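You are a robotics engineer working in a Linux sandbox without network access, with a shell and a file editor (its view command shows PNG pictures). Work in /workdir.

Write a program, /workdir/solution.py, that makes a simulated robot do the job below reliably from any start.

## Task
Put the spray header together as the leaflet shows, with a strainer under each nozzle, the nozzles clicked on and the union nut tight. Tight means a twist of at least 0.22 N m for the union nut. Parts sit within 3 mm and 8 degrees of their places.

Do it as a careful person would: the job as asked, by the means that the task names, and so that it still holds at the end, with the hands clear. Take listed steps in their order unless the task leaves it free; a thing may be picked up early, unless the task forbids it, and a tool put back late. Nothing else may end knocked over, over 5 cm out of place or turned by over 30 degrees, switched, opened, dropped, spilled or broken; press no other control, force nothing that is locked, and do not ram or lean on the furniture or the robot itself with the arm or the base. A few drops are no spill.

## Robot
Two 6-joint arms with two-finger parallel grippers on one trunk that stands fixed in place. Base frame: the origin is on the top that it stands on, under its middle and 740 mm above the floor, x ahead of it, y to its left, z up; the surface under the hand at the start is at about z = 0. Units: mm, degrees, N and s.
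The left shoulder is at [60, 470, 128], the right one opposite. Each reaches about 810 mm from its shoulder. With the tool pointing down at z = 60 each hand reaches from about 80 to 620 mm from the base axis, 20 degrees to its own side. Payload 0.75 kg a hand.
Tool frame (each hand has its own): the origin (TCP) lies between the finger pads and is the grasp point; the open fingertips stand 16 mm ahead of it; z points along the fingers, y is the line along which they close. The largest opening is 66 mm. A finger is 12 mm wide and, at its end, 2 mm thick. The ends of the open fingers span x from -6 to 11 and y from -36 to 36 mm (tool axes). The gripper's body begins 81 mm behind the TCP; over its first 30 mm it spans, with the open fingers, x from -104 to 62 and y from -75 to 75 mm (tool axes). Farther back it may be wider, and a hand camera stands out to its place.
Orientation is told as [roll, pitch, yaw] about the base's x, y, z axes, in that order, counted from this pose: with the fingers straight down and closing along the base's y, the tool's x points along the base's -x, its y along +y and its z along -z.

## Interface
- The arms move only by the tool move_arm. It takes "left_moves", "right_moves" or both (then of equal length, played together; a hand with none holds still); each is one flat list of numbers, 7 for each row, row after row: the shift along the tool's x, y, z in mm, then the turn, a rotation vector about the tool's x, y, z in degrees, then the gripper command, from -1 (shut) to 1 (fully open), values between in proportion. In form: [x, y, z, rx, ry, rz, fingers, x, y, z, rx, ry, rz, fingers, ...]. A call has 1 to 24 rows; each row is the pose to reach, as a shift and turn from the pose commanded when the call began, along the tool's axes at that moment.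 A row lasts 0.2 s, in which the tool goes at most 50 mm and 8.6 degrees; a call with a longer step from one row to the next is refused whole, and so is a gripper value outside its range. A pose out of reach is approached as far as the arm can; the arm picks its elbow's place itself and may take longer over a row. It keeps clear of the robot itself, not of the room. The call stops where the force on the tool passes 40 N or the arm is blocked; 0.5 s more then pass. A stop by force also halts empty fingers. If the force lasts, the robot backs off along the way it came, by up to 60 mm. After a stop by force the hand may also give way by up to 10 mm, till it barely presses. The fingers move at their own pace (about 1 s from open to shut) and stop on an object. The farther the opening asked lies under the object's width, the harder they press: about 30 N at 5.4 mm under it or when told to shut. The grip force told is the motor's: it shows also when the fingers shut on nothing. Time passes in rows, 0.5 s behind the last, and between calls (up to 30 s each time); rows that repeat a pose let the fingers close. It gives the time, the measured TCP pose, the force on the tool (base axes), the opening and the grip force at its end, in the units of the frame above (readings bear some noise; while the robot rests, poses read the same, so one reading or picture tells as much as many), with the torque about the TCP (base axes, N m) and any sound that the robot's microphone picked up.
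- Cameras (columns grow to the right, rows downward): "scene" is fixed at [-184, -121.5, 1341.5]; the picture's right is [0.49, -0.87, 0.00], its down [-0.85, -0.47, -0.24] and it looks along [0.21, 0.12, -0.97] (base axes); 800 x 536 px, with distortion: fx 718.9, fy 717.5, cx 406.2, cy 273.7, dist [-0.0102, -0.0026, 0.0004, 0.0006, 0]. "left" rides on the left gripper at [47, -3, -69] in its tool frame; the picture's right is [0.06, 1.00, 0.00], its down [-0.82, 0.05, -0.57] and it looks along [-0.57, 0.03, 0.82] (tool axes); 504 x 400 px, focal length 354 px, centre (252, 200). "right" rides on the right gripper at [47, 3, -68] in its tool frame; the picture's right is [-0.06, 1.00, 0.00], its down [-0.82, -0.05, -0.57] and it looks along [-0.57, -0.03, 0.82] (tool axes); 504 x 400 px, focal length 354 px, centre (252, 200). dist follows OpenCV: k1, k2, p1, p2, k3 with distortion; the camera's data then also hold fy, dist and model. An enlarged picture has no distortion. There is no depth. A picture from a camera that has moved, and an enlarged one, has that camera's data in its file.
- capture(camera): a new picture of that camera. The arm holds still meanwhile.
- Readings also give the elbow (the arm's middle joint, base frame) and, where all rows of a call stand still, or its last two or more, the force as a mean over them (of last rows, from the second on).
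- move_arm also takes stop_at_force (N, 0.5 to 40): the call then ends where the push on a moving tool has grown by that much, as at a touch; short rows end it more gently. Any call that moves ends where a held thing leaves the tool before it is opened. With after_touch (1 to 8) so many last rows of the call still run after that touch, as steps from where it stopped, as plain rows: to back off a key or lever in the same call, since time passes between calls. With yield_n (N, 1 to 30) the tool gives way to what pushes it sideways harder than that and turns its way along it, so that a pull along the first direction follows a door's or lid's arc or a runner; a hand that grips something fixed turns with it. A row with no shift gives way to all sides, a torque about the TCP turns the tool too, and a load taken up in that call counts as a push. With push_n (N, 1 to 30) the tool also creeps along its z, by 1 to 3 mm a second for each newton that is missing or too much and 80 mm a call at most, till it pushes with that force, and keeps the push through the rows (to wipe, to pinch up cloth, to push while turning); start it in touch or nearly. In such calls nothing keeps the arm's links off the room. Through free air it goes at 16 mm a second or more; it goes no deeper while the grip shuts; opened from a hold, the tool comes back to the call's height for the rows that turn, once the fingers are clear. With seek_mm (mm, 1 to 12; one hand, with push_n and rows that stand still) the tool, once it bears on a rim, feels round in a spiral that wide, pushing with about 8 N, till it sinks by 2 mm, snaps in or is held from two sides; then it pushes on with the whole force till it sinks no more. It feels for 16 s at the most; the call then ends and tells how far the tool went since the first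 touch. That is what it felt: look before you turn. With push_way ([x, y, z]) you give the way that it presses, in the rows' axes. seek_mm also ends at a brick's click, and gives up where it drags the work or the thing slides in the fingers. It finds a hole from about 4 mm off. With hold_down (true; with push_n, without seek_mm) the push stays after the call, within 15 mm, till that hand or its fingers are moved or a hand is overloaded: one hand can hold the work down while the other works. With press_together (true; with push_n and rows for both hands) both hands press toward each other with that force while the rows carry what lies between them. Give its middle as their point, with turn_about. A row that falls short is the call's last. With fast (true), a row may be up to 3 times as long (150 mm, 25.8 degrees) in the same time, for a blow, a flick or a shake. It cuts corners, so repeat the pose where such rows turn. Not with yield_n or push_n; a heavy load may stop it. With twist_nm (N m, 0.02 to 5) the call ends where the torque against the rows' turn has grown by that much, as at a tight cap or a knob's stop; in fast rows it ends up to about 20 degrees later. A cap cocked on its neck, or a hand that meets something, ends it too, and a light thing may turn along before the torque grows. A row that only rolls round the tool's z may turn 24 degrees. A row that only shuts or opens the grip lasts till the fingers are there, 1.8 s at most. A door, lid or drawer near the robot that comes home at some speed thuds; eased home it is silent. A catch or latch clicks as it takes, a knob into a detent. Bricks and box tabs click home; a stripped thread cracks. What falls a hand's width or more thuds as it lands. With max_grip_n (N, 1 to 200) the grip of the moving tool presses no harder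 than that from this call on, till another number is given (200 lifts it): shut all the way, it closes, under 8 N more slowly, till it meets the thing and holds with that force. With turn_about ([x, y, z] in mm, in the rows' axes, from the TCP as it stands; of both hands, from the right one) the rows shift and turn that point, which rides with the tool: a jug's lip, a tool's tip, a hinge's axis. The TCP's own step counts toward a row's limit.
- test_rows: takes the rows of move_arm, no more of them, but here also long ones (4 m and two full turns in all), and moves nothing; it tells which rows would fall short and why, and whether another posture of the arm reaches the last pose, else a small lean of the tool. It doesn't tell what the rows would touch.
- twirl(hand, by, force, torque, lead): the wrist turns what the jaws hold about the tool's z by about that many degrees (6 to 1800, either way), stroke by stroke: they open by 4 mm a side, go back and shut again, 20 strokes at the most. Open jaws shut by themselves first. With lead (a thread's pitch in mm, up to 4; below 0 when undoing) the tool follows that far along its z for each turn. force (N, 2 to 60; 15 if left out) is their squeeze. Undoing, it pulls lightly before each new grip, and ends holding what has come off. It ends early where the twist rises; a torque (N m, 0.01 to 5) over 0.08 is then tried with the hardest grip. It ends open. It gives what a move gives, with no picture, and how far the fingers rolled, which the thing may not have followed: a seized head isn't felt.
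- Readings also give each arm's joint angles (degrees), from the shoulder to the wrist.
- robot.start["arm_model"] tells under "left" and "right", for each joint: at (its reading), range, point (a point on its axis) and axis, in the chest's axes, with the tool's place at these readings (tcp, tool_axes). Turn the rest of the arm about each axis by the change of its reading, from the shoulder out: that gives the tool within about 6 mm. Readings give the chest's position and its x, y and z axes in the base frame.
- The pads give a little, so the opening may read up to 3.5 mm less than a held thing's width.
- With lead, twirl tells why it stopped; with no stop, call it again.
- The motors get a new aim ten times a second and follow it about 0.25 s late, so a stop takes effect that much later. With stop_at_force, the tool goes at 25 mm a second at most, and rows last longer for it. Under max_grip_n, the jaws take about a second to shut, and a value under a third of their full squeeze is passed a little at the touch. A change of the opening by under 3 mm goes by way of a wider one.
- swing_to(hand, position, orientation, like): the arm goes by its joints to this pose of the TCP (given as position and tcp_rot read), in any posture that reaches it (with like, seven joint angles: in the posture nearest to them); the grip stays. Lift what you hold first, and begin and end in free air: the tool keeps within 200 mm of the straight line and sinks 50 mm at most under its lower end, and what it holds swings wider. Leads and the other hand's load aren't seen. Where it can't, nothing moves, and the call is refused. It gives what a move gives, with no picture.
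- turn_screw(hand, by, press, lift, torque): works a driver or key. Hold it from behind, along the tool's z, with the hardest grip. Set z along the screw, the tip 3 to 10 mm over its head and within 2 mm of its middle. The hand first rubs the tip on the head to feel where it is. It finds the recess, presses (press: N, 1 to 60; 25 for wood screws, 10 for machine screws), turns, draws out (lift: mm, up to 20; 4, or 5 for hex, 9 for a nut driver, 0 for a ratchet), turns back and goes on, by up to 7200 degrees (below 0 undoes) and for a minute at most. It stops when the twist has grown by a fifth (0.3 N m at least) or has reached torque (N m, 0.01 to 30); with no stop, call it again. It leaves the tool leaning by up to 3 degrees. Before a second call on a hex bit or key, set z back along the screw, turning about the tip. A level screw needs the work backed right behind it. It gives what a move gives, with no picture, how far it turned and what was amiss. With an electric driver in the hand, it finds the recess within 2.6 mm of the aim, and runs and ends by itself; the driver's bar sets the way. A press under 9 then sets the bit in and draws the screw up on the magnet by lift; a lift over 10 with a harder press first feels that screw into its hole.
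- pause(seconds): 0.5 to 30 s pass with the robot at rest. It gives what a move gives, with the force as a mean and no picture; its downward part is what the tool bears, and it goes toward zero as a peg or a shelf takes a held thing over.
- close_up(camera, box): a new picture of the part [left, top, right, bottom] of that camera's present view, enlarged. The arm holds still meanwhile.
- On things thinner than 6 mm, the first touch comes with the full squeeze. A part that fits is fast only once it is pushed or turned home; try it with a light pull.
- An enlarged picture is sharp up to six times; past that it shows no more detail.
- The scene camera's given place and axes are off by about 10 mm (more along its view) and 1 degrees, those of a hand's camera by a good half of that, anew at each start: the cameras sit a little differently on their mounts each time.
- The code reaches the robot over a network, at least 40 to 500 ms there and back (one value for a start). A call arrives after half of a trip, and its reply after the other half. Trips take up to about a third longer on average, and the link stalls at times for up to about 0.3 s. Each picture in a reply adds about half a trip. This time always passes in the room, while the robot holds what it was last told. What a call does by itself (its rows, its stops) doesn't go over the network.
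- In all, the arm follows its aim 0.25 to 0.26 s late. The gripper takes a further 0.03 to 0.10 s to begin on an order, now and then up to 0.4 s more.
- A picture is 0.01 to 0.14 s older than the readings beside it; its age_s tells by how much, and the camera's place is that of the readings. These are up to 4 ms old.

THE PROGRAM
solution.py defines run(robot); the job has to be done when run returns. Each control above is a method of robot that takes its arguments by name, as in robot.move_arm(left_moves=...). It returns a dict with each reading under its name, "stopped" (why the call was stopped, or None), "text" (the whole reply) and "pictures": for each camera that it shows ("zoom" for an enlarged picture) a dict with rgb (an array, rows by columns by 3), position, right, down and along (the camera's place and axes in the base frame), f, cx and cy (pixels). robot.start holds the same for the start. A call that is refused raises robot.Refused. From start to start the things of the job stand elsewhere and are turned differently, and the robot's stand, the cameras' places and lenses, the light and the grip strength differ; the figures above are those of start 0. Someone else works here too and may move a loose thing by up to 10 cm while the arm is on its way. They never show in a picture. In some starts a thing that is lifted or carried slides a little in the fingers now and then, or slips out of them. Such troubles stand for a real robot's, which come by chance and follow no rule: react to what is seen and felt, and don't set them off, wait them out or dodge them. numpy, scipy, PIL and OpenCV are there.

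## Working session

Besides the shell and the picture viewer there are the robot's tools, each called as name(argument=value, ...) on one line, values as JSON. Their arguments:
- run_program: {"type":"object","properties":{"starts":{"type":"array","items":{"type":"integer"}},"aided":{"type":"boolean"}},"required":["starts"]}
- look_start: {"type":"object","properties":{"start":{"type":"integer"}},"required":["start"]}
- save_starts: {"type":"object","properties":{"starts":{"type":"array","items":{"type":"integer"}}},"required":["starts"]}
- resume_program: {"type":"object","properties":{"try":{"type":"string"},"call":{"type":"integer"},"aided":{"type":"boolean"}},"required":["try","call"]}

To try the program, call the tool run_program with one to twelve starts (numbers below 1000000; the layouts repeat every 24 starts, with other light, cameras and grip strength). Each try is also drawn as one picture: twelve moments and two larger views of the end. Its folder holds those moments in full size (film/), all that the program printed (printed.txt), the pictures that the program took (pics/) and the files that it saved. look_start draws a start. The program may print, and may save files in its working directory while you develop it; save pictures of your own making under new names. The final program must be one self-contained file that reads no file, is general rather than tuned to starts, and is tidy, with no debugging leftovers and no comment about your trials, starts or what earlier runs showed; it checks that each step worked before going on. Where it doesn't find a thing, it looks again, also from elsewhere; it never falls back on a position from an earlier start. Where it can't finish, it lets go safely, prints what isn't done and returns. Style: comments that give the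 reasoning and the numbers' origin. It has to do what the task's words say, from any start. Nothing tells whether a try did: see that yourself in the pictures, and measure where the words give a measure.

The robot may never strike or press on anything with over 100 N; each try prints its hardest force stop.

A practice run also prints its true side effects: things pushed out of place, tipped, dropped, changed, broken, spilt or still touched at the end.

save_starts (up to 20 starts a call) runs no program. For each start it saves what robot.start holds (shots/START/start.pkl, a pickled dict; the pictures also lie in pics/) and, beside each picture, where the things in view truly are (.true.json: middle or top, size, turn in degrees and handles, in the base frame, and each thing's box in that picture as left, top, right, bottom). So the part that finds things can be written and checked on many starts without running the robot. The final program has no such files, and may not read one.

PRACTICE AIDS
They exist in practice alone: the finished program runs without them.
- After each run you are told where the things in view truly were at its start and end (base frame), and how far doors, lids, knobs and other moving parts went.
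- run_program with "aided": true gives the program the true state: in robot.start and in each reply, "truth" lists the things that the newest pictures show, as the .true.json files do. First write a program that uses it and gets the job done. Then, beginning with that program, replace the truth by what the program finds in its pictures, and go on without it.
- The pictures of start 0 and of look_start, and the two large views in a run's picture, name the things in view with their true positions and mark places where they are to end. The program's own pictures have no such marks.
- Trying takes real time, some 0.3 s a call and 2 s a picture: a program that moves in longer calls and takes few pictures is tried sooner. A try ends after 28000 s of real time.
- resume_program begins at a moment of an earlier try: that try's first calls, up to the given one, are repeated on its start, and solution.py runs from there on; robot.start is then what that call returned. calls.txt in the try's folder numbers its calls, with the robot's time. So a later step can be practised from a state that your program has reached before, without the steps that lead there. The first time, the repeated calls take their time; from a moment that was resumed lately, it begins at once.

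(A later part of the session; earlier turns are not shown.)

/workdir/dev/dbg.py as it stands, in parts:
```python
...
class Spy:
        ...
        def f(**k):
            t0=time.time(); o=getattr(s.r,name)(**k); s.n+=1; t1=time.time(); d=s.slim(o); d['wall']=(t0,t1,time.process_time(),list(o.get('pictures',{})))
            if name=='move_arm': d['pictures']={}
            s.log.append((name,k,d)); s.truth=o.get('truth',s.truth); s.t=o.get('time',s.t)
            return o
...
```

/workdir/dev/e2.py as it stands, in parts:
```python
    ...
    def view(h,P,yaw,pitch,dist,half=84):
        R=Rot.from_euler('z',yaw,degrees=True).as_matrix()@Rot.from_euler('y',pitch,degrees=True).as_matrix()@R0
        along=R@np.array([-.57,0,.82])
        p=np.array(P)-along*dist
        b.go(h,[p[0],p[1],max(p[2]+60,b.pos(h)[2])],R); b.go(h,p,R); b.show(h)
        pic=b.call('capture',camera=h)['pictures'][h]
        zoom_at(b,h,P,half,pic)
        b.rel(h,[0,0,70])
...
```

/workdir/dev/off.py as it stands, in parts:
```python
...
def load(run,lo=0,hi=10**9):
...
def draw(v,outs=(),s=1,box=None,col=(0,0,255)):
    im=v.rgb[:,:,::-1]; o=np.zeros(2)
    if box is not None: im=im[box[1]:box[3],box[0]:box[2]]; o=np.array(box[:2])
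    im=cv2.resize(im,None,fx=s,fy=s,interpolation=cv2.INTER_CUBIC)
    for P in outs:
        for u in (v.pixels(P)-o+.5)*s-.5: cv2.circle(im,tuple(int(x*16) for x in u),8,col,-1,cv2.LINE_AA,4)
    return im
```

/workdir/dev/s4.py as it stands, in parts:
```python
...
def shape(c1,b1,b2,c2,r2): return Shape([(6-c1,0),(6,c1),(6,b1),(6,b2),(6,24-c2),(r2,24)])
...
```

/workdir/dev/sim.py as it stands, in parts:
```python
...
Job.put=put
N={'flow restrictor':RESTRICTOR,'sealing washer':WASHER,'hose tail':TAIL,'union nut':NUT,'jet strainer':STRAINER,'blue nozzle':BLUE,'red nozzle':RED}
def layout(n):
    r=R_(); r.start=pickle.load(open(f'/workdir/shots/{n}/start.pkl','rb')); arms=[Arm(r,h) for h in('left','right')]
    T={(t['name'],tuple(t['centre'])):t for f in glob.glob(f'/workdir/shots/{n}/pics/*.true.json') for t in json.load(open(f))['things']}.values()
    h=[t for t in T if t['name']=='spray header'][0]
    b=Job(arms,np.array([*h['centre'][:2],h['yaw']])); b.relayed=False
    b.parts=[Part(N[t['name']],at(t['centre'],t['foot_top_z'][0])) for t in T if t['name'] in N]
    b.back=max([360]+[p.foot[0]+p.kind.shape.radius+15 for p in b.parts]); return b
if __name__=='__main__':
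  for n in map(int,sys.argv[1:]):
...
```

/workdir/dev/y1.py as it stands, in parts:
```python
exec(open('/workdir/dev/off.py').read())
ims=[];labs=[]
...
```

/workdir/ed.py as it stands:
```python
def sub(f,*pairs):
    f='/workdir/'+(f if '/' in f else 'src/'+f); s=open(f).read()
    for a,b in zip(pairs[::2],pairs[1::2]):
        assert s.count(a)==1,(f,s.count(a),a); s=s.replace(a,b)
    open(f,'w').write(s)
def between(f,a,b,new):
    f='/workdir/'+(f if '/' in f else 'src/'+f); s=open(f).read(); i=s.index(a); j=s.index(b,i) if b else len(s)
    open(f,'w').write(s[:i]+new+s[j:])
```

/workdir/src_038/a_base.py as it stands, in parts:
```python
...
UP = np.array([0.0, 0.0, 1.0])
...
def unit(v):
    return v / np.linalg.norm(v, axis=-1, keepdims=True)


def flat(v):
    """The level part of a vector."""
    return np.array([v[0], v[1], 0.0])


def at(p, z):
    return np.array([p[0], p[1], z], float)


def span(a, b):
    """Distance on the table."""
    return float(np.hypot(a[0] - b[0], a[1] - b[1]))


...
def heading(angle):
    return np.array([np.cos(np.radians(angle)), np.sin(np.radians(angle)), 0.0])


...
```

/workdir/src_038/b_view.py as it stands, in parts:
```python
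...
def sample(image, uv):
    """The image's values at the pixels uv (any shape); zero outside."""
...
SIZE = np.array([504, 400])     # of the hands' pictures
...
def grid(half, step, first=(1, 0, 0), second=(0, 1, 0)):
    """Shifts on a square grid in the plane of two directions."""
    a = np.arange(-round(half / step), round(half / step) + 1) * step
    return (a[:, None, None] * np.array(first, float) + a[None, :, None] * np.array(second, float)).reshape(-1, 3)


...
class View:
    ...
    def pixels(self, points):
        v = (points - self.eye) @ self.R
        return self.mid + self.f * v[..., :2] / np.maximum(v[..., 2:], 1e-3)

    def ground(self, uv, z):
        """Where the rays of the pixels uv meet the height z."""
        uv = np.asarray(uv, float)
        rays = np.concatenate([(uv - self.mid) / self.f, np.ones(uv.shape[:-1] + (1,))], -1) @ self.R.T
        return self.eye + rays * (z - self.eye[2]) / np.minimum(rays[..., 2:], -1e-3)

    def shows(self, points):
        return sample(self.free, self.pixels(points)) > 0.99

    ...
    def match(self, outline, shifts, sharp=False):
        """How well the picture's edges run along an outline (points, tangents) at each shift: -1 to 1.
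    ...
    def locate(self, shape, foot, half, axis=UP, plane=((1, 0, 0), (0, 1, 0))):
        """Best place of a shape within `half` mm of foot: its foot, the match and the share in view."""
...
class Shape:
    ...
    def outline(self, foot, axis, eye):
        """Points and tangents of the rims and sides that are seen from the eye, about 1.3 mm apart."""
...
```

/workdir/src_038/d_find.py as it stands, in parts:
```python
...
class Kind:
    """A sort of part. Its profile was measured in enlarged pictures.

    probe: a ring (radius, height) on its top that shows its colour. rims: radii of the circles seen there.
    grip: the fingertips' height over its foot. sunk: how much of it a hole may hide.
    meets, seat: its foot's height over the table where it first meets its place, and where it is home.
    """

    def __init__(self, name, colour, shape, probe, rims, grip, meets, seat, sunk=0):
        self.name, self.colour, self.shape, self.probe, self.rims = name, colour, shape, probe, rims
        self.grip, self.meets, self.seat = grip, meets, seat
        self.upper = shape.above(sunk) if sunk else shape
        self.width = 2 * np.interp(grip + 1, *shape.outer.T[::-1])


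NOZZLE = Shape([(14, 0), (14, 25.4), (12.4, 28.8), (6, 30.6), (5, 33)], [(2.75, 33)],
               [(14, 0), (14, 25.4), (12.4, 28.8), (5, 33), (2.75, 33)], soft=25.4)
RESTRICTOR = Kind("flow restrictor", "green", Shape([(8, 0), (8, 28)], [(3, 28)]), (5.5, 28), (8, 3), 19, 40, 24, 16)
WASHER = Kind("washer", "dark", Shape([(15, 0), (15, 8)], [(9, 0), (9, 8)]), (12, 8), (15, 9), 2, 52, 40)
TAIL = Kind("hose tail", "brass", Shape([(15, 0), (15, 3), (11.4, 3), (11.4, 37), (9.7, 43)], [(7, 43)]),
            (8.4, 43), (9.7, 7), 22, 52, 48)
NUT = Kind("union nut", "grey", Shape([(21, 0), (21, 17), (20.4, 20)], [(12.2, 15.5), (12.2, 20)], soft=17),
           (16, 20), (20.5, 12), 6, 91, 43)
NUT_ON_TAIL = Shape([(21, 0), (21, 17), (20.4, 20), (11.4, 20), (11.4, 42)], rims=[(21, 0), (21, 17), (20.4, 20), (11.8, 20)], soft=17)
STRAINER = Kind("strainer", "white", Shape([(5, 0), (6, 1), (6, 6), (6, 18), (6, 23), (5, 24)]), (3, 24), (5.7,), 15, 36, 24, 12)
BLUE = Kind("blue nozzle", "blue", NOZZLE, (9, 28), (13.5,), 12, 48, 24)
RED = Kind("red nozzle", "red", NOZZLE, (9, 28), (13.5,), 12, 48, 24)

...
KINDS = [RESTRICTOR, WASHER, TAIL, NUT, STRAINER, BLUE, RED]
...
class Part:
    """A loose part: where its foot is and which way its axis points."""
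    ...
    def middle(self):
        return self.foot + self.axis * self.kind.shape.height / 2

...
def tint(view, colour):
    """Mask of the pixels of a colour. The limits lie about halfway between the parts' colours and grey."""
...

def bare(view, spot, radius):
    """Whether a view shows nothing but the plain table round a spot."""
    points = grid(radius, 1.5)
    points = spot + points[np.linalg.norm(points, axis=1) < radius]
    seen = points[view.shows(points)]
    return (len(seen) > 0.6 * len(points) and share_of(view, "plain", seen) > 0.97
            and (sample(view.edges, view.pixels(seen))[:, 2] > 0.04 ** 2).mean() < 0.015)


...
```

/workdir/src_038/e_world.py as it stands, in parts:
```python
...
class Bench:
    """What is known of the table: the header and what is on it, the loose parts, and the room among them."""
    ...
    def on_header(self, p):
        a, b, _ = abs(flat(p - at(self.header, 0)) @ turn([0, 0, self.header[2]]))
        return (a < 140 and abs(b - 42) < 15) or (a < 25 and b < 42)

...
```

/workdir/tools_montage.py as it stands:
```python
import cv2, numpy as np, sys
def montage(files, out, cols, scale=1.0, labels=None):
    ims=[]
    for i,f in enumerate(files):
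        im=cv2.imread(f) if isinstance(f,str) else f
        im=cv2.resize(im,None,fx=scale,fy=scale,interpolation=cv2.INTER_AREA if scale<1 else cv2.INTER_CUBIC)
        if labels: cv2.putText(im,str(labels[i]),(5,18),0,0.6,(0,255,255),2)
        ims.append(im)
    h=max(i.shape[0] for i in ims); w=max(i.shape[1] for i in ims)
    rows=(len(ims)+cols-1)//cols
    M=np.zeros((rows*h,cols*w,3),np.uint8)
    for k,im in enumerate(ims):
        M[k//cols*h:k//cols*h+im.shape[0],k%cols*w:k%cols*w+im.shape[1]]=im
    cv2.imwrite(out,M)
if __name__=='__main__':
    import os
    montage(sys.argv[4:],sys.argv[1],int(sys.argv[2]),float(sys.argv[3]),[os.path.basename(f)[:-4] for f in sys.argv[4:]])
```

```bash
cd /workdir; export OMP_NUM_THREADS=1 OPENBLAS_NUM_THREADS=1; cat > dev/y2.py <<'E'
import sys; sys.path[:0]=['/workdir']; from lg import LOG
import re,numpy as np
for run in sys.argv[1:]:
    L=LOG(run); byn={o['n']:o for _,_,o in L}; print('==',run)
    for l in open(f'/workdir/runs/{run}/notes.txt'):
        if 'TROUBLE' in l: print(l[:130].strip())
        m=re.match(r'\[(\d+) \d+\] DROP (.*?) \[(.*?)\]',l)
        if m:
            n=int(m[1]); g=np.array(m[3].split(),float); key=m[2].split()[-1]
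            seq=[]
            for k in range(n-6,n+1):
                T=[t for t in byn[k].get('truth') or [] if key in t['name'] and (key!='nozzle' or m[2]==t['name'])]
                if k==n-4: before=T
                seq.append(T)
            T=seq[-1]; old=[t['centre'] for t in before if t['centre'][2]<25]
            new=[t for t in T if all(np.hypot(*(np.array(t['centre'])-o)[:2])>12 for o in old)]
            t=min(new,key=lambda t:np.hypot(*(t['centre']-g[:3])[:2]),default=None)
            print(f'{m[2]:16}',g[[0,1,2,4]].round(), t and (t['centre'],t['tilt'],round(np.hypot(*(t['centre']-g[:3])[:2]))))
E
python3 dev/y2.py 040_start{0,1,2,3,4,5}; rm -f tmp/m.png; ls runs/040_start0/film | tail -3
```

```text
== 040_start0
union nut        [ 192. -206.   70.    0.] None
hose tail        [247. 225.  70.  20.] ([257.0, 268.0, 13.0], 96, 44)
flow restrictor  [229. 265. 125.   0.] ([218.0, 262.0, 8.0], 90, 12)
washer           [125. 167.  70.  20.] ([129.0, 173.0, 4.0], 0, 7)
blue nozzle      [ 148. -282.   70.   20.] None
red nozzle       [ 180. -213.  125.    0.] None
strainer         [267. 298.  70.   0.] ([218.0, 348.0, 6.0], 90, 70)
strainer         [216. 260.  70.  20.] ([205.0, 272.0, 6.0], 90, 17)
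strainer         [138. 311.  70.  20.] ([157.0, 299.0, 16.0], 180, 23)
blue nozzle      [ 157. -200.   70.    0.] ([-4.0, -94.0, 14.0], 90, 193)
red nozzle       [ 231. -122.   70.   20.] ([173.0, -144.0, 17.0], 151, 62)
== 040_start1
[87 164] TROUBLE the union nut is not at [344.  31.]
hose tail        [274. 176. 125.  20.] ([269.0, 220.0, 13.0], 96, 45)
flow restrictor  [298. 131.  70.  20.] ([248.0, 230.0, 8.0], 90, 111)
washer           [253. 247. 125.   0.] ([255.0, 296.0, 18.0], 19, 49)
blue nozzle      [ 285. -295.  125.   20.] None
red nozzle       [ 281. -168.   70.   20.] None
strainer         [149. 294. 125.  20.] ([148.0, 300.0, 6.0], 90, 6)
[241 385] TROUBLE the left hand was stopped: stopped in row 3 (left hand): the force on the tool passed its limit at 40 N (the rea
strainer         [282. 216.  70.  20.] ([405.0, 235.0, 6.0], 90, 124)
blue nozzle      [ 182. -169.  125.   20.] None
red nozzle       [ 199. -231.   70.    0.] ([204.0, -229.0, 17.0], 0, 5)
== 040_start2
union nut        [ 185. -174.   70.   20.] None
[124 263] TROUBLE the left hand was stopped: stopped in row 8 (left hand): the held thing left the tool; the commanded pose is now
flow restrictor  [227. 328.  70.   0.] ([213.0, 316.0, 8.0], 90, 19)
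washer           [201. 254.  70.   0.] ([192.0, 256.0, 4.0], 0, 9)
blue nozzle      [ 312. -250.  125.    0.] ([374.0, -207.0, 14.0], 90, 75)
red nozzle       [ 251. -122.  125.   20.] None
strainer         [287. 185. 125.  20.] ([345.0, 236.0, 6.0], 90, 77)
strainer         [313. 319.  70.  20.] ([305.0, 317.0, 6.0], 90, 9)
strainer         [258. 277.  70.   0.] ([231.0, 281.0, 6.0], 90, 27)
blue nozzle      [ 205. -116.  125.    0.] ([113.0, -16.0, 14.0], 89, 136)
red nozzle       [ 186. -136.   70.    0.] None
== 040_start3
union nut        [ 189. -228.   70.   20.] None
hose tail        [200. 223. 125.   0.] ([84.0, -46.0, 13.0], 96, 293)
flow restrictor  [164. 293.  70.  20.] ([139.0, 315.0, 8.0], 90, 33)
washer           [144. 237. 125.   0.] ([136.0, 234.0, 4.0], 0, 8)
blue nozzle      [ 226. -297.   70.   20.] None
red nozzle       [ 123. -274.  125.   20.] None
strainer         [152. 310. 125.  20.] ([82.0, 379.0, 6.0], 90, 99)
strainer         [275. 218.  70.  20.] ([273.0, 204.0, 6.0], 90, 15)
strainer         [175. 322.  70.   0.] ([131.0, 263.0, 6.0], 90, 73)
blue nozzle      [ 277. -300.   70.    0.] ([259.0, -303.0, 17.0], 0, 19)
red nozzle       [ 165. -274.  125.   20.] ([-1.0, -317.0, 17.0], 151, 172)
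== 040_start4
union nut        [ 284. -100.   70.    0.] None
hose tail        [ 236. -286.   70.   20.] ([236.0, -303.0, 22.0], 0, 17)
flow restrictor  [ 277. -277.  125.    0.] ([385.0, -284.0, 8.0], 90, 108)
washer           [ 131. -194.   70.    0.] ([132.0, -188.0, 4.0], 0, 6)
blue nozzle      [307. -63. 125.  20.] ([381.0, -218.0, 17.0], 151, 172)
red nozzle       [ 260. -279.  125.    0.] None
strainer         [155. 256.  70.   0.] ([162.0, 268.0, 6.0], 90, 14)
strainer         [217. 109.  70.   0.] ([197.0, 107.0, 6.0], 90, 20)
strainer         [144.  79.  70.  20.] ([156.0, 25.0, 6.0], 90, 56)
blue nozzle      [ 252. -257.  125.   20.] ([186.0, -285.0, 14.0], 90, 72)
red nozzle       [ 191. -308.   70.   20.] ([220.0, -353.0, 17.0], 151, 54)
== 040_start5
union nut        [ 263. -135.  125.   20.] None
hose tail        [201. 285.  70.  20.] ([196.0, 321.0, 24.0], 90, 36)
flow restrictor  [135. 132. 125.  20.] ([84.0, 326.0, 8.0], 90, 200)
washer           [125. 218.  70.   0.] ([129.0, 218.0, 4.0], 0, 4)
blue nozzle      [ 247. -175.  125.    0.] None
red nozzle       [ 244. -224.  125.   20.] ([206.0, -341.0, 14.0], 90, 123)
strainer         [132. 171.  70.  20.] ([42.0, 221.0, 6.0], 90, 103)
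strainer         [318. 262. 125.   0.] ([344.0, 282.0, 6.0], 90, 33)
strainer         [241. 254. 125.   0.] ([305.0, 272.0, 6.0], 90, 66)
blue nozzle      [ 276. -238.  125.   20.] None
red nozzle       [ 220. -254.   70.    0.] None
09_369s.png
10_459s.png
11_552s.png
```

```bash
cd /workdir; export OMP_NUM_THREADS=1 OPENBLAS_NUM_THREADS=1; rm -f tmp/m.png; cat > dev/y3.py <<'E'
exec(open('/workdir/dev/off.py').read())
ims=[];labs=[]
for run in sys.argv[1:]:
    lo=max(pickle.load(open(f'runs/{run}/states.pkl','rb')))
    arms,V,L=load(run,lo+1); T={}
    for v in V:
        for t in v.truth:
            if t['tilt']>10: T[tuple(np.round(np.array(t['centre'])/6))]=t
    for t in T.values():
        p=np.array(t['centre']); vs=[v for v in V if v.shows(p+grid(20,20)).all()]
        if not vs: print('unseen',run,t); continue
        v=min(vs,key=lambda v:span(v.eye,p)); u=v.pixels(p).astype(int); x,y=np.clip(u-36,0,SIZE-72)
        ims.append(draw(v,s=2.5,box=(x,y,x+72,y+72))); labs.append(f"{run[-1]}:{t['name'][:5]} {t['tilt']} {t['yaw']:.0f}")
montage(ims,'tmp/m.png',10,1,labs)
E
python3 dev/y3.py 040_start{0,1,2,3,4,5}
```

```text
unseen 040_start3 {'name': 'red nozzle', 'centre': [-1.0, -317.0, 17.0], 'size': [28.0, 28.0, 33.0], 'yaw': 53.0, 'tilt': 151, 'foot_top_z': [-7.0, 41.0]}
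```

View /workdir/tmp/m.png

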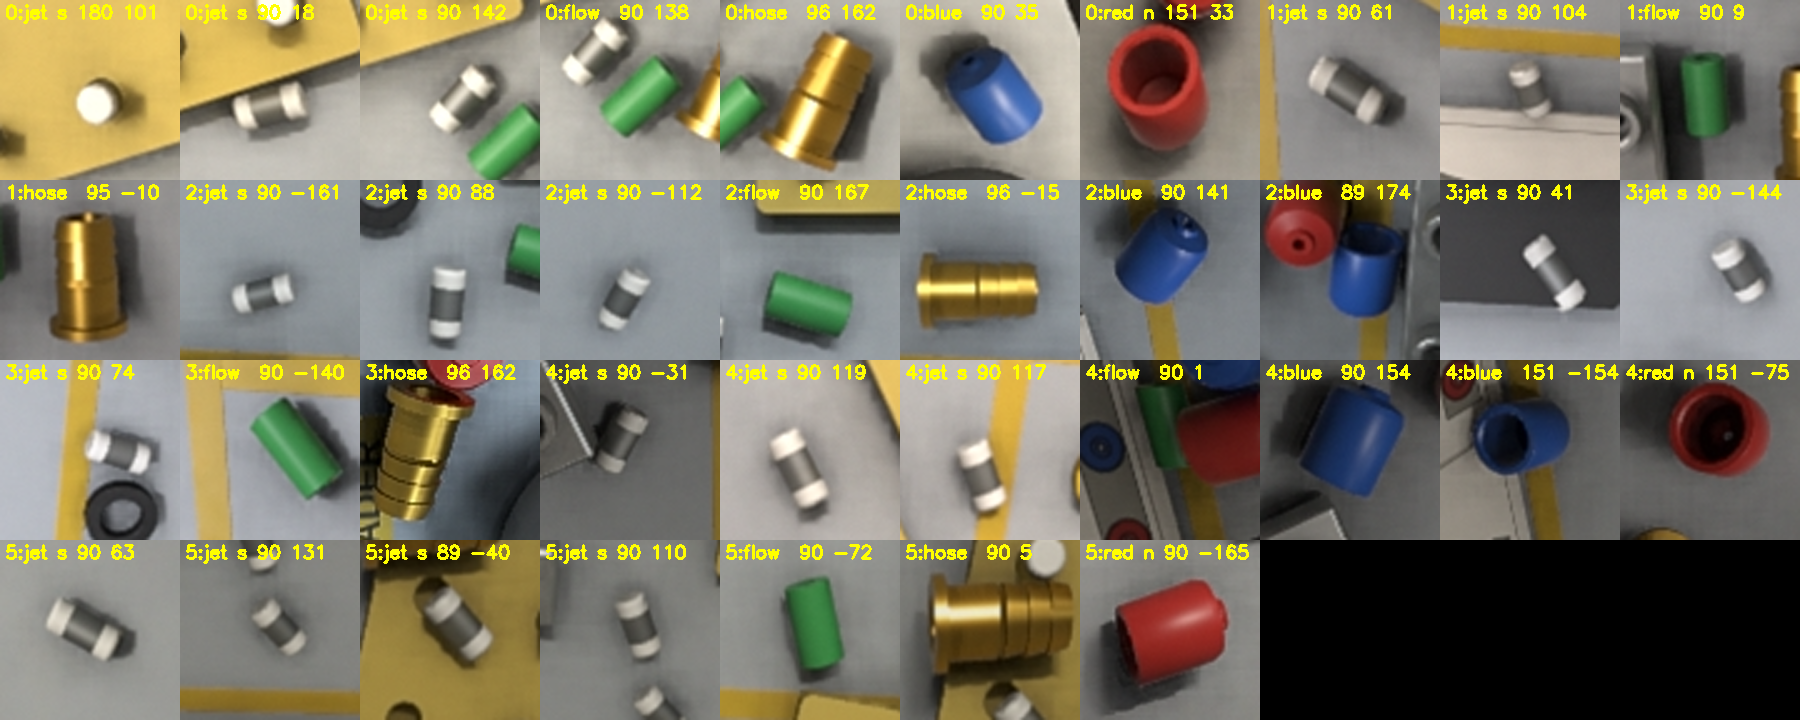

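```bash
cd /workdir; export OMP_NUM_THREADS=1 OPENBLAS_NUM_THREADS=1; python3 - <<'E'
from ed import *
sub('d_find.py',
'''    meets, seat: its foot's height over the table where it first meets its place, and where it is home.
    """

    def __init__(self, name, colour, shape, probe, rims, grip, meets, seat, sunk=0):
        self.name, self.colour, self.shape, self.probe, self.rims = name, colour, shape, probe, rims
        self.grip, self.meets, self.seat = grip, meets, seat
''','''    meets, seat: its foot's height over the table where it first meets its place, and where it is home.
    tilts: the leans of its axis at which it can come to rest after a fall.
    """

    def __init__(self, name, colour, shape, probe, rims, grip, meets, seat, sunk=0, tilts=()):
        self.name, self.colour, self.shape, self.probe, self.rims = name, colour, shape, probe, rims
        self.grip, self.meets, self.seat, self.tilts = grip, meets, seat, tilts
''',
'''(6, 30.6), (5, 33)], [(2.75, 33)],
               [(14, 0), (14, 25.4), (12.4, 28.8), (5, 33), (2.75, 33)], soft=25.4)''',
'''(6, 30.6), (5, 33)], [(10.7, 24), (2.75, 24.1)],
               [(14, 0), (10.7, 0), (14, 25.4), (12.4, 28.8), (5, 33), (2.75, 33)], soft=25.4)''',
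'19, 40, 24, 16)','19, 40, 24, 16, [90])',
'22, 52, 48)','22, 52, 48, 0, [96])',
'15, 36, 24, 12)','15, 36, 24, 12, [90])',
'"blue", NOZZLE, (9, 28), (13.5,), 12, 48, 24)','"blue", NOZZLE, (9, 28), (13.5,), 12, 48, 24, 0, [90, 151])',
'"red", NOZZLE, (9, 28), (13.5,), 12, 48, 24)','"red", NOZZLE, (9, 28), (13.5,), 12, 48, 24, 0, [90, 151])',
'''def bare(view, spot, radius):''','''def toppled(kind, tilt, angle, spot):
    """A part whose axis leans by `tilt` toward the heading `angle`, at rest on a surface with its middle over a spot."""
    cosine, sine, _ = heading(tilt)
    axis = cosine * UP + sine * heading(angle)
    radii, heights = kind.shape.outer.T
    return Part(kind, spot - flat(axis) * kind.shape.height / 2 + (radii * sine - heights * cosine).max() * UP, axis)


def hues(view, kind, middles, axis):
    """How well the colours of a view fit a toppled part at each of these middles (0 to 1)."""
    along, across = kind.shape.height * axis, kind.shape.radius * unit(np.cross(UP, axis))
    points = middles[:, None, None] + np.outer([-0.37, 0, 0.37], along)[:, None] + np.outer([-0.3, 0, 0.3], across)
    if kind is not STRAINER:
        return sample(tint(view, kind.colour), view.pixels(points)).mean((1, 2))
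    # Two white ends with a dark mesh between them, which holds in the shade as well.
    uv = view.pixels(points + 5 * UP)
    light = np.log(sample(view.rgb, uv).mean((2, 3)) + 10)
    return np.tanh(3 * (light[:, ::2].min(1) - light[:, 1])).clip(0) * sample(tint(view, "plain"), uv).mean(2).min(1)


def patches(view, kind):
    """Places where the colours of a view hint at a toppled part of a kind."""
    radius = kind.shape.radius
    places = at(view.ground(SIZE / 2, radius), radius) + grid(240, 2)
    near = np.hypot(*(places - view.eye).T[:2]) < 0.9 * view.eye[2]
    near &= view.shows(places)
    score = np.zeros(len(places), np.float32)
    if kind is STRAINER:
        score[near] = np.max([hues(view, kind, places[near], heading(angle)) for angle in range(0, 180, 20)], 0)
        score = cv2.GaussianBlur(score.reshape(241, 241), (0, 0), 0.7)
    else:
        score[near] = sample(tint(view, kind.colour), view.pixels(places[near]))
        inner, outer = (cv2.GaussianBlur(score.reshape(241, 241), (0, 0), radius * share) for share in (0.25, 0.8))
        score = 1.5 * (inner - outer)
    peaks = ((score == cv2.dilate(score, np.ones((9, 9)))) & (score > 0.5)).ravel()
    return places[peaks][np.argsort(-score.ravel()[peaks])[:20]]


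def try_poses(view, kind, middle, half, poses):
    """For each pose (tilt, heading, height of the surface) the best such part near a middle, and how sure it is."""
    found = []
    for tilt, angle, floor in poses:
        rise = toppled(kind, tilt, angle, floor * UP).middle()[2]
        part = toppled(kind, tilt, angle, at(view.ground(view.pixels(middle), rise), floor))
        part.foot, match, share = view.locate(kind.shape, part.foot, half, part.axis)
        found.append((part, (share > 0.7) * match * min(1.0, hues(view, kind, part.middle()[None], part.axis)[0] / 0.75)))
    return sorted(found, key=lambda one: -one[1])


def bare(view, spot, radius):''')
E
cat > dev/y4.py <<'E'
exec(open('/workdir/dev/off.py').read())
import time
N={'flow restrictor':RESTRICTOR,'sealing washer':WASHER,'hose tail':TAIL,'union nut':NUT,'jet strainer':STRAINER,'blue nozzle':BLUE,'red nozzle':RED}
def data(run):
    lo=max(pickle.load(open(f'runs/{run}/states.pkl','rb')))
    arms,V,L=load(run,lo+1); T={}
    for v in V:
        for t in v.truth: T[tuple(np.round(np.array(t['centre'])/6))]=t
    h=[t for t in T.values() if t['name']=='spray header'][0]
    return V,[t for t in T.values() if t['name'] in N],Bench(list(arms.values()),np.array([*h['centre'][:2],h['yaw']]))
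if __name__=='__main__':
  for run in sys.argv[1:]:
    V,T,b=data(run); hits={i:[] for i in range(len(T))}; other={k.name:0 for k in KINDS}; t0=time.time()
    for v in V:
        for kind in KINDS:
            if not kind.tilts: continue
            P=[p for p in patches(v,kind) if not b.on_header(p) and p[0]<425]; used=set()
            for i,t in enumerate(T):
                c=np.array(t['centre'])
                if N[t['name']] is kind and v.shows(c+grid(12,12)).all() and span(c,v.eye)<.85*v.eye[2]:
                    d=[span(p,v.ground(v.pixels(c),p[2])) for p in P]
                    hits[i].append(round(min(d,default=99)))
                    used|={j for j,x in enumerate(d) if x<15}
            other[kind.name]+=len(P)-len(used)
    print(run,other,round(time.time()-t0,1))
    for i,t in enumerate(T):
        if 30<t['tilt']<170: print('  ',t['name'],t['centre'],t['tilt'],hits[i])
E
python3 dev/y4.py 040_start{0,1,2} > tmp/a.txt & python3 dev/y4.py 040_start{3,4,5} > tmp/b.txt; wait; cat tmp/a.txt tmp/b.txt
```

```text
040_start0 {'flow restrictor': 4, 'washer': 0, 'hose tail': 145, 'union nut': 0, 'strainer': 184, 'blue nozzle': 11, 'red nozzle': 18} 10.6
   jet strainer [218.0, 348.0, 6.0] 90 [9, 11, 7, 9]
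   jet strainer [205.0, 272.0, 6.0] 90 [10, 11, 7]
   flow restrictor [223.0, 257.0, 8.0] 90 [8, 9, 9, 10]
   hose tail [257.0, 268.0, 13.0] 96 [7, 8, 14]
   blue nozzle [-4.0, -94.0, 14.0] 90 [5]
   red nozzle [173.0, -144.0, 17.0] 151 [5, 8, 37, 11, 6]
040_start1 {'flow restrictor': 4, 'washer': 0, 'hose tail': 144, 'union nut': 0, 'strainer': 197, 'blue nozzle': 9, 'red nozzle': 6} 10.5
   jet strainer [148.0, 300.0, 6.0] 90 [7, 7]
   jet strainer [405.0, 235.0, 6.0] 90 [2]
   flow restrictor [230.0, 227.0, 8.0] 90 [7, 7, 9, 5, 7, 4]
   hose tail [270.0, 220.0, 13.0] 95 [13, 7, 14, 10]
040_start2 {'flow restrictor': 10, 'washer': 0, 'hose tail': 134, 'union nut': 0, 'strainer': 197, 'blue nozzle': 12, 'red nozzle': 14} 9.8
   jet strainer [345.0, 236.0, 6.0] 90 [13, 11, 106]
   jet strainer [231.0, 281.0, 6.0] 90 [12, 13, 11, 13]
   jet strainer [305.0, 317.0, 6.0] 90 [15, 13, 10]
   flow restrictor [213.0, 316.0, 8.0] 90 [13, 12, 11, 12, 11]
   hose tail [337.0, 73.0, 13.0] 96 [10, 21, 7]
   blue nozzle [374.0, -207.0, 14.0] 90 [7, 7]
   blue nozzle [113.0, -16.0, 14.0] 89 [7]
040_start3 {'flow restrictor': 7, 'washer': 0, 'hose tail': 68, 'union nut': 0, 'strainer': 233, 'blue nozzle': 23, 'red nozzle': 17} 10.2
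   jet strainer [82.0, 379.0, 6.0] 90 [8]
   jet strainer [273.0, 204.0, 6.0] 90 [17, 11, 18]
   jet strainer [131.0, 263.0, 6.0] 90 [10]
   flow restrictor [147.0, 321.0, 8.0] 90 [11, 7]
   hose tail [84.0, -46.0, 13.0] 96 [18, 18, 15]
   red nozzle [-1.0, -317.0, 17.0] 151 []
040_start4 {'flow restrictor': 26, 'washer': 0, 'hose tail': 158, 'union nut': 0, 'strainer': 198, 'blue nozzle': 7, 'red nozzle': 16} 10.8
   jet strainer [156.0, 25.0, 6.0] 90 [17, 14, 12, 13]
   jet strainer [197.0, 107.0, 6.0] 90 [17, 18, 5, 12, 11, 16]
   jet strainer [162.0, 268.0, 6.0] 90 [9, 12, 11, 11, 8, 15]
   flow restrictor [385.0, -284.0, 8.0] 90 [17]
   blue nozzle [186.0, -285.0, 14.0] 90 [2, 4]
   blue nozzle [381.0, -218.0, 17.0] 151 [10]
   red nozzle [220.0, -353.0, 17.0] 151 [9, 8, 6, 8]
040_start5 {'flow restrictor': 11, 'washer': 0, 'hose tail': 144, 'union nut': 0, 'strainer': 195, 'blue nozzle': 8, 'red nozzle': 15} 10.3
   jet strainer [42.0, 221.0, 6.0] 90 [6, 5]
   jet strainer [344.0, 282.0, 6.0] 90 [5, 4, 4]
   jet strainer [226.0, 338.0, 19.0] 89 [5, 4, 110, 5, 5]
   jet strainer [305.0, 272.0, 6.0] 90 [5, 6]
   flow restrictor [84.0, 326.0, 8.0] 90 [4, 2]
   hose tail [192.0, 323.0, 24.0] 90 [67, 41, 14, 8]
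   red nozzle [206.0, -341.0, 14.0] 90 [3, 3, 4, 2]
```

```bash
cd /workdir; export OMP_NUM_THREADS=1 OPENBLAS_NUM_THREADS=1; rm -f tmp/m.png; cat > dev/y5.py <<'E'
exec(open('/workdir/dev/y4.py').read().split("if __name__")[0])
R=[]
for run in sys.argv[2:]:
    V,T,b=data(run); t0=time.time()
    for v in V:
        for kind in KINDS:
            if not kind.tilts: continue
            for p in patches(v,kind):
                if b.on_header(p) or p[0]>425: continue
                F=try_poses(v,kind,p,5,[(t,a,0) for t in kind.tilts for a in range(0,180 if kind in(STRAINER,RESTRICTOR) else 360,15)])
                part,s=F[0]
                if s<.3: continue
                t=min((t for t in T if N[t['name']] is kind),key=lambda t:span(t['centre'],p),default=None)
                lab=t['tilt'] if t and span(t['centre'],p)<24 else -1
                u=v.pixels(part.middle()).astype(int); x,y=np.clip(u-30,0,SIZE-60)
                R.append((kind.name,s,lab,run,v.n,draw(v,[kind.shape.outline(part.foot,part.axis,v.eye)[0]],s=2,box=(x,y,x+60,y+60),col=(255,0,255))))
    print(run,time.time()-t0)
pickle.dump(R,open(sys.argv[1],'wb'))
E
python3 dev/y5.py tmp/r1.pkl 040_start{0,1,2} & python3 dev/y5.py tmp/r2.pkl 040_start{3,4,5}; wait; cat > dev/y6.py <<'E'
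import pickle,sys,cv2; sys.path[:0]=['/workdir']
from tools_montage import montage
R=pickle.load(open('tmp/r1.pkl','rb'))+pickle.load(open('tmp/r2.pkl','rb'))
for k in sorted({r[0] for r in R}):
    for nm,f in(('toppled',lambda l:30<l<170),('upright',lambda l:0<=l<=30 or l>=170),('none',lambda l:l<0)):
        print(k,nm,[int(r[1]*100) for r in sorted(R,key=lambda r:-r[1]) if r[0]==k and f(r[2])][:48])
S=[r for r in sorted(R,key=lambda r:(r[0],-r[1])) if r[1]>.42 and not(r[0]=='strainer' and 30<r[2]<170 and r[1]>.6) and not(r[0][0]=='f' and r[1]>.6)][:120]
montage([r[5] for r in S],'tmp/m.png',15,1,['%.0f %d'%(r[1]*100,r[2]) for r in S])
E
python3 dev/y6.py
```

```text
040_start0 152.5151138305664
040_start1 113.31974387168884
040_start2 104.50362849235535
040_start3 124.59815883636475
040_start4 128.51168513298035
040_start5 118.86830401420593
blue nozzle toppled [70, 68, 66, 66, 64, 64, 61, 59, 56, 55, 43, 42]
blue nozzle upright [84, 77, 76, 76, 75, 75, 75, 74, 73, 72, 70, 69, 68, 67, 67, 66, 66, 64, 64, 63, 61, 61, 61, 59, 58, 58, 57, 55, 55, 47, 38]
blue nozzle none [82, 79, 78, 75, 75, 75, 74, 74, 74, 74, 74, 73, 72, 72, 72, 71, 70, 70, 69, 69, 68, 68, 67, 67, 66, 66, 66, 64, 64, 64, 62, 61, 61, 61, 61, 60, 59, 58, 57, 57, 55, 54, 53, 42, 42, 38, 31, 31]
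flow restrictor toppled [78, 78, 78, 78, 78, 74, 72, 72, 69, 66, 66, 65, 65, 65, 65, 65, 65, 62, 62, 61, 61, 61, 61, 60, 57, 55, 53, 52, 51, 50, 49, 48, 47, 46, 44, 41, 39, 32, 32]
flow restrictor upright []
flow restrictor none [49, 48, 45, 44, 44, 42, 41, 40, 39, 38, 35, 34, 33, 32, 31, 31, 31, 30]
hose tail toppled [68, 65, 62, 53, 39, 38, 36, 36, 36, 34, 34, 33, 33, 32, 31, 31]
hose tail upright [44, 38]
hose tail none [55, 51, 49, 45, 44, 43, 43, 43, 43, 42, 42, 41, 41, 41, 40, 40, 40, 40, 40, 39, 39, 38, 37, 37, 37, 36, 36, 36, 36, 36, 36, 36, 35, 35, 35, 35, 35, 35, 34, 34, 34, 34, 34, 34, 33, 33, 33, 33]
red nozzle toppled [91, 89, 88, 87, 86, 84, 84, 82, 79, 72, 69, 69, 68, 67, 58, 57]
red nozzle upright [77, 74, 73, 73, 71, 70, 70, 68, 67, 67, 67, 66, 66, 66, 66, 64, 64, 63, 62, 61, 61, 60, 59, 58, 58, 56, 53, 52]
red nozzle none [82, 79, 78, 77, 76, 74, 74, 73, 73, 72, 71, 70, 70, 70, 69, 69, 69, 69, 69, 68, 68, 68, 68, 68, 67, 67, 67, 66, 66, 66, 65, 65, 64, 63, 63, 62, 62, 62, 61, 61, 61, 61, 60, 60, 59, 58, 57, 57]
strainer toppled [62, 57, 56, 56, 56, 55, 55, 55, 54, 54, 54, 53, 53, 51, 51, 51, 50, 50, 49, 49, 49, 48, 48, 48, 48, 48, 47, 47, 47, 47, 47, 47, 46, 46, 46, 46, 45, 44, 44, 44, 44, 43, 42, 42, 41, 41, 40, 40]
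strainer upright []
strainer none [50, 49, 49, 47, 46, 46, 46, 46, 46, 45, 45, 45, 45, 44, 44, 44, 44, 44, 44, 44, 44, 43, 43, 43, 43, 43, 43, 43, 42, 42, 42, 42, 42, 42, 42, 42, 42, 42, 42, 42, 42, 42, 41, 41, 41, 41, 41, 41]
```

View /workdir/tmp/m.png

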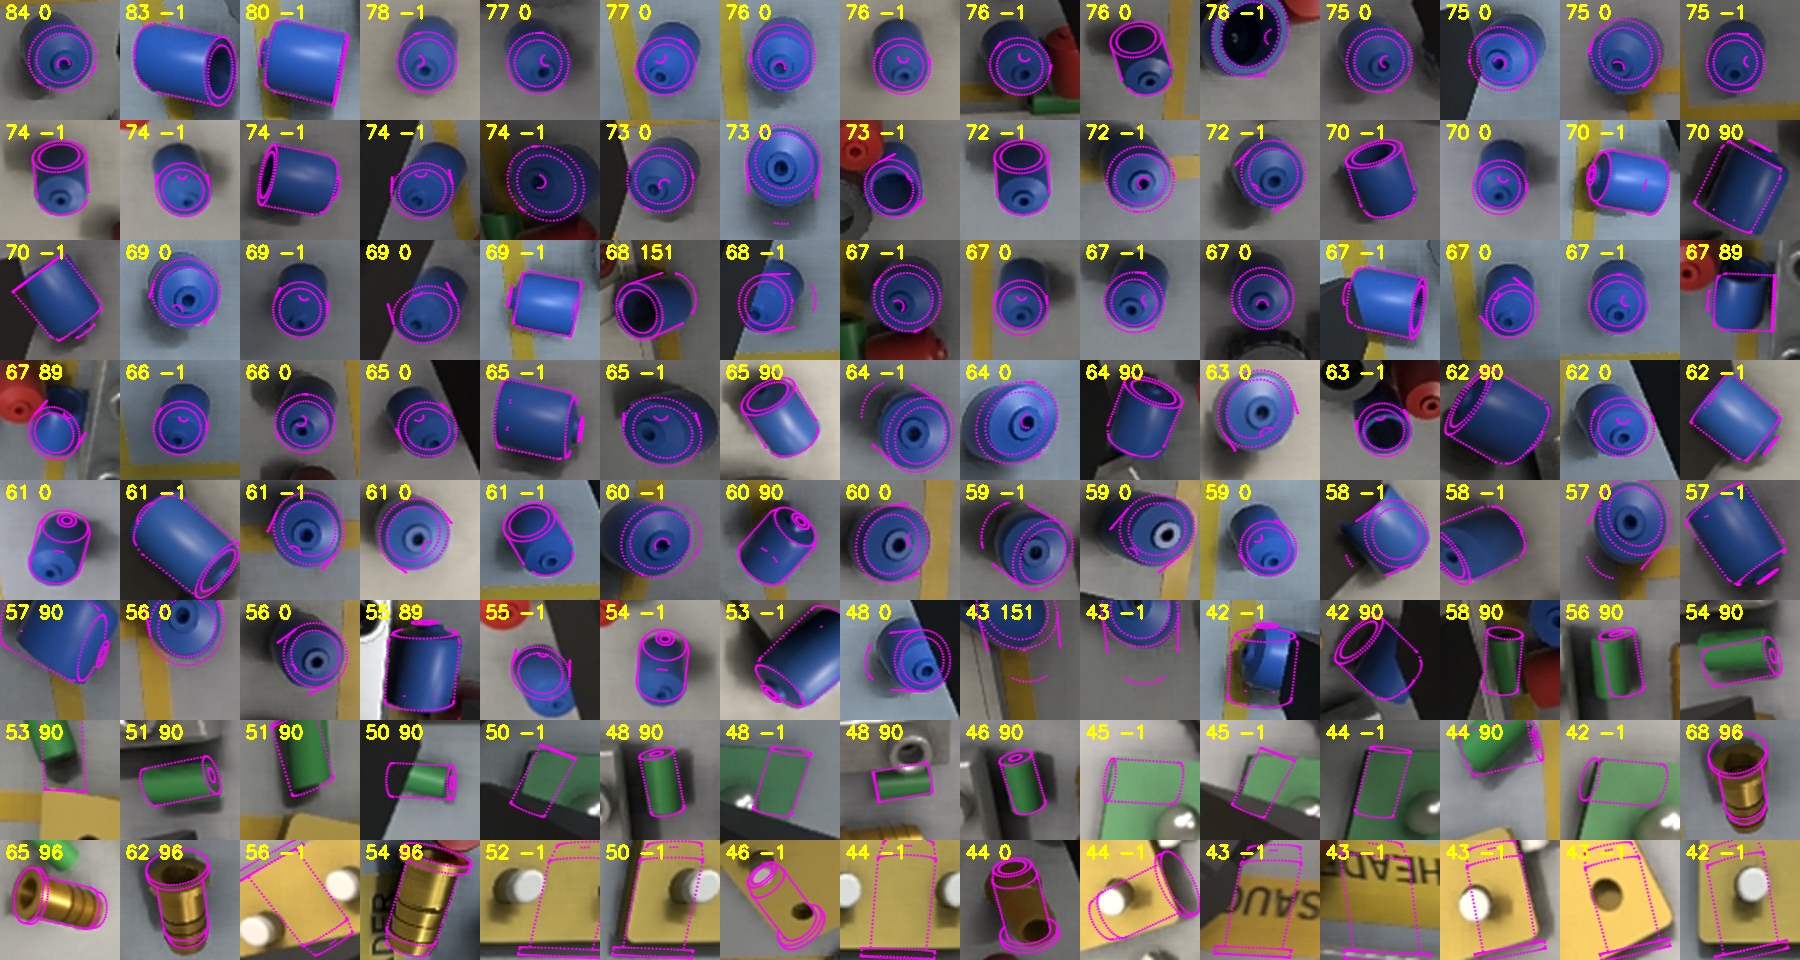

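```bash
cd /workdir; rm -f tmp/m.png; cat > dev/y6.py <<'E'
import pickle,sys,cv2; sys.path[:0]=['/workdir']
from tools_montage import montage
R=pickle.load(open('tmp/r1.pkl','rb'))+pickle.load(open('tmp/r2.pkl','rb'))
R=sorted(R,key=lambda r:-r[1])
S=[r for r in R if r[0]=='strainer' and r[2]>30][::2][:30]+[r for r in R if r[0]=='strainer' and r[2]<0][:45]+[r for r in R if r[0]=='hose tail' and r[2]>30][:15]
montage([r[5] for r in S],'tmp/m.png',15,1,['%.0f %d'%(r[1]*100,r[2]) for r in S])
E
python3 dev/y6.py
```

```text
(no output)
```

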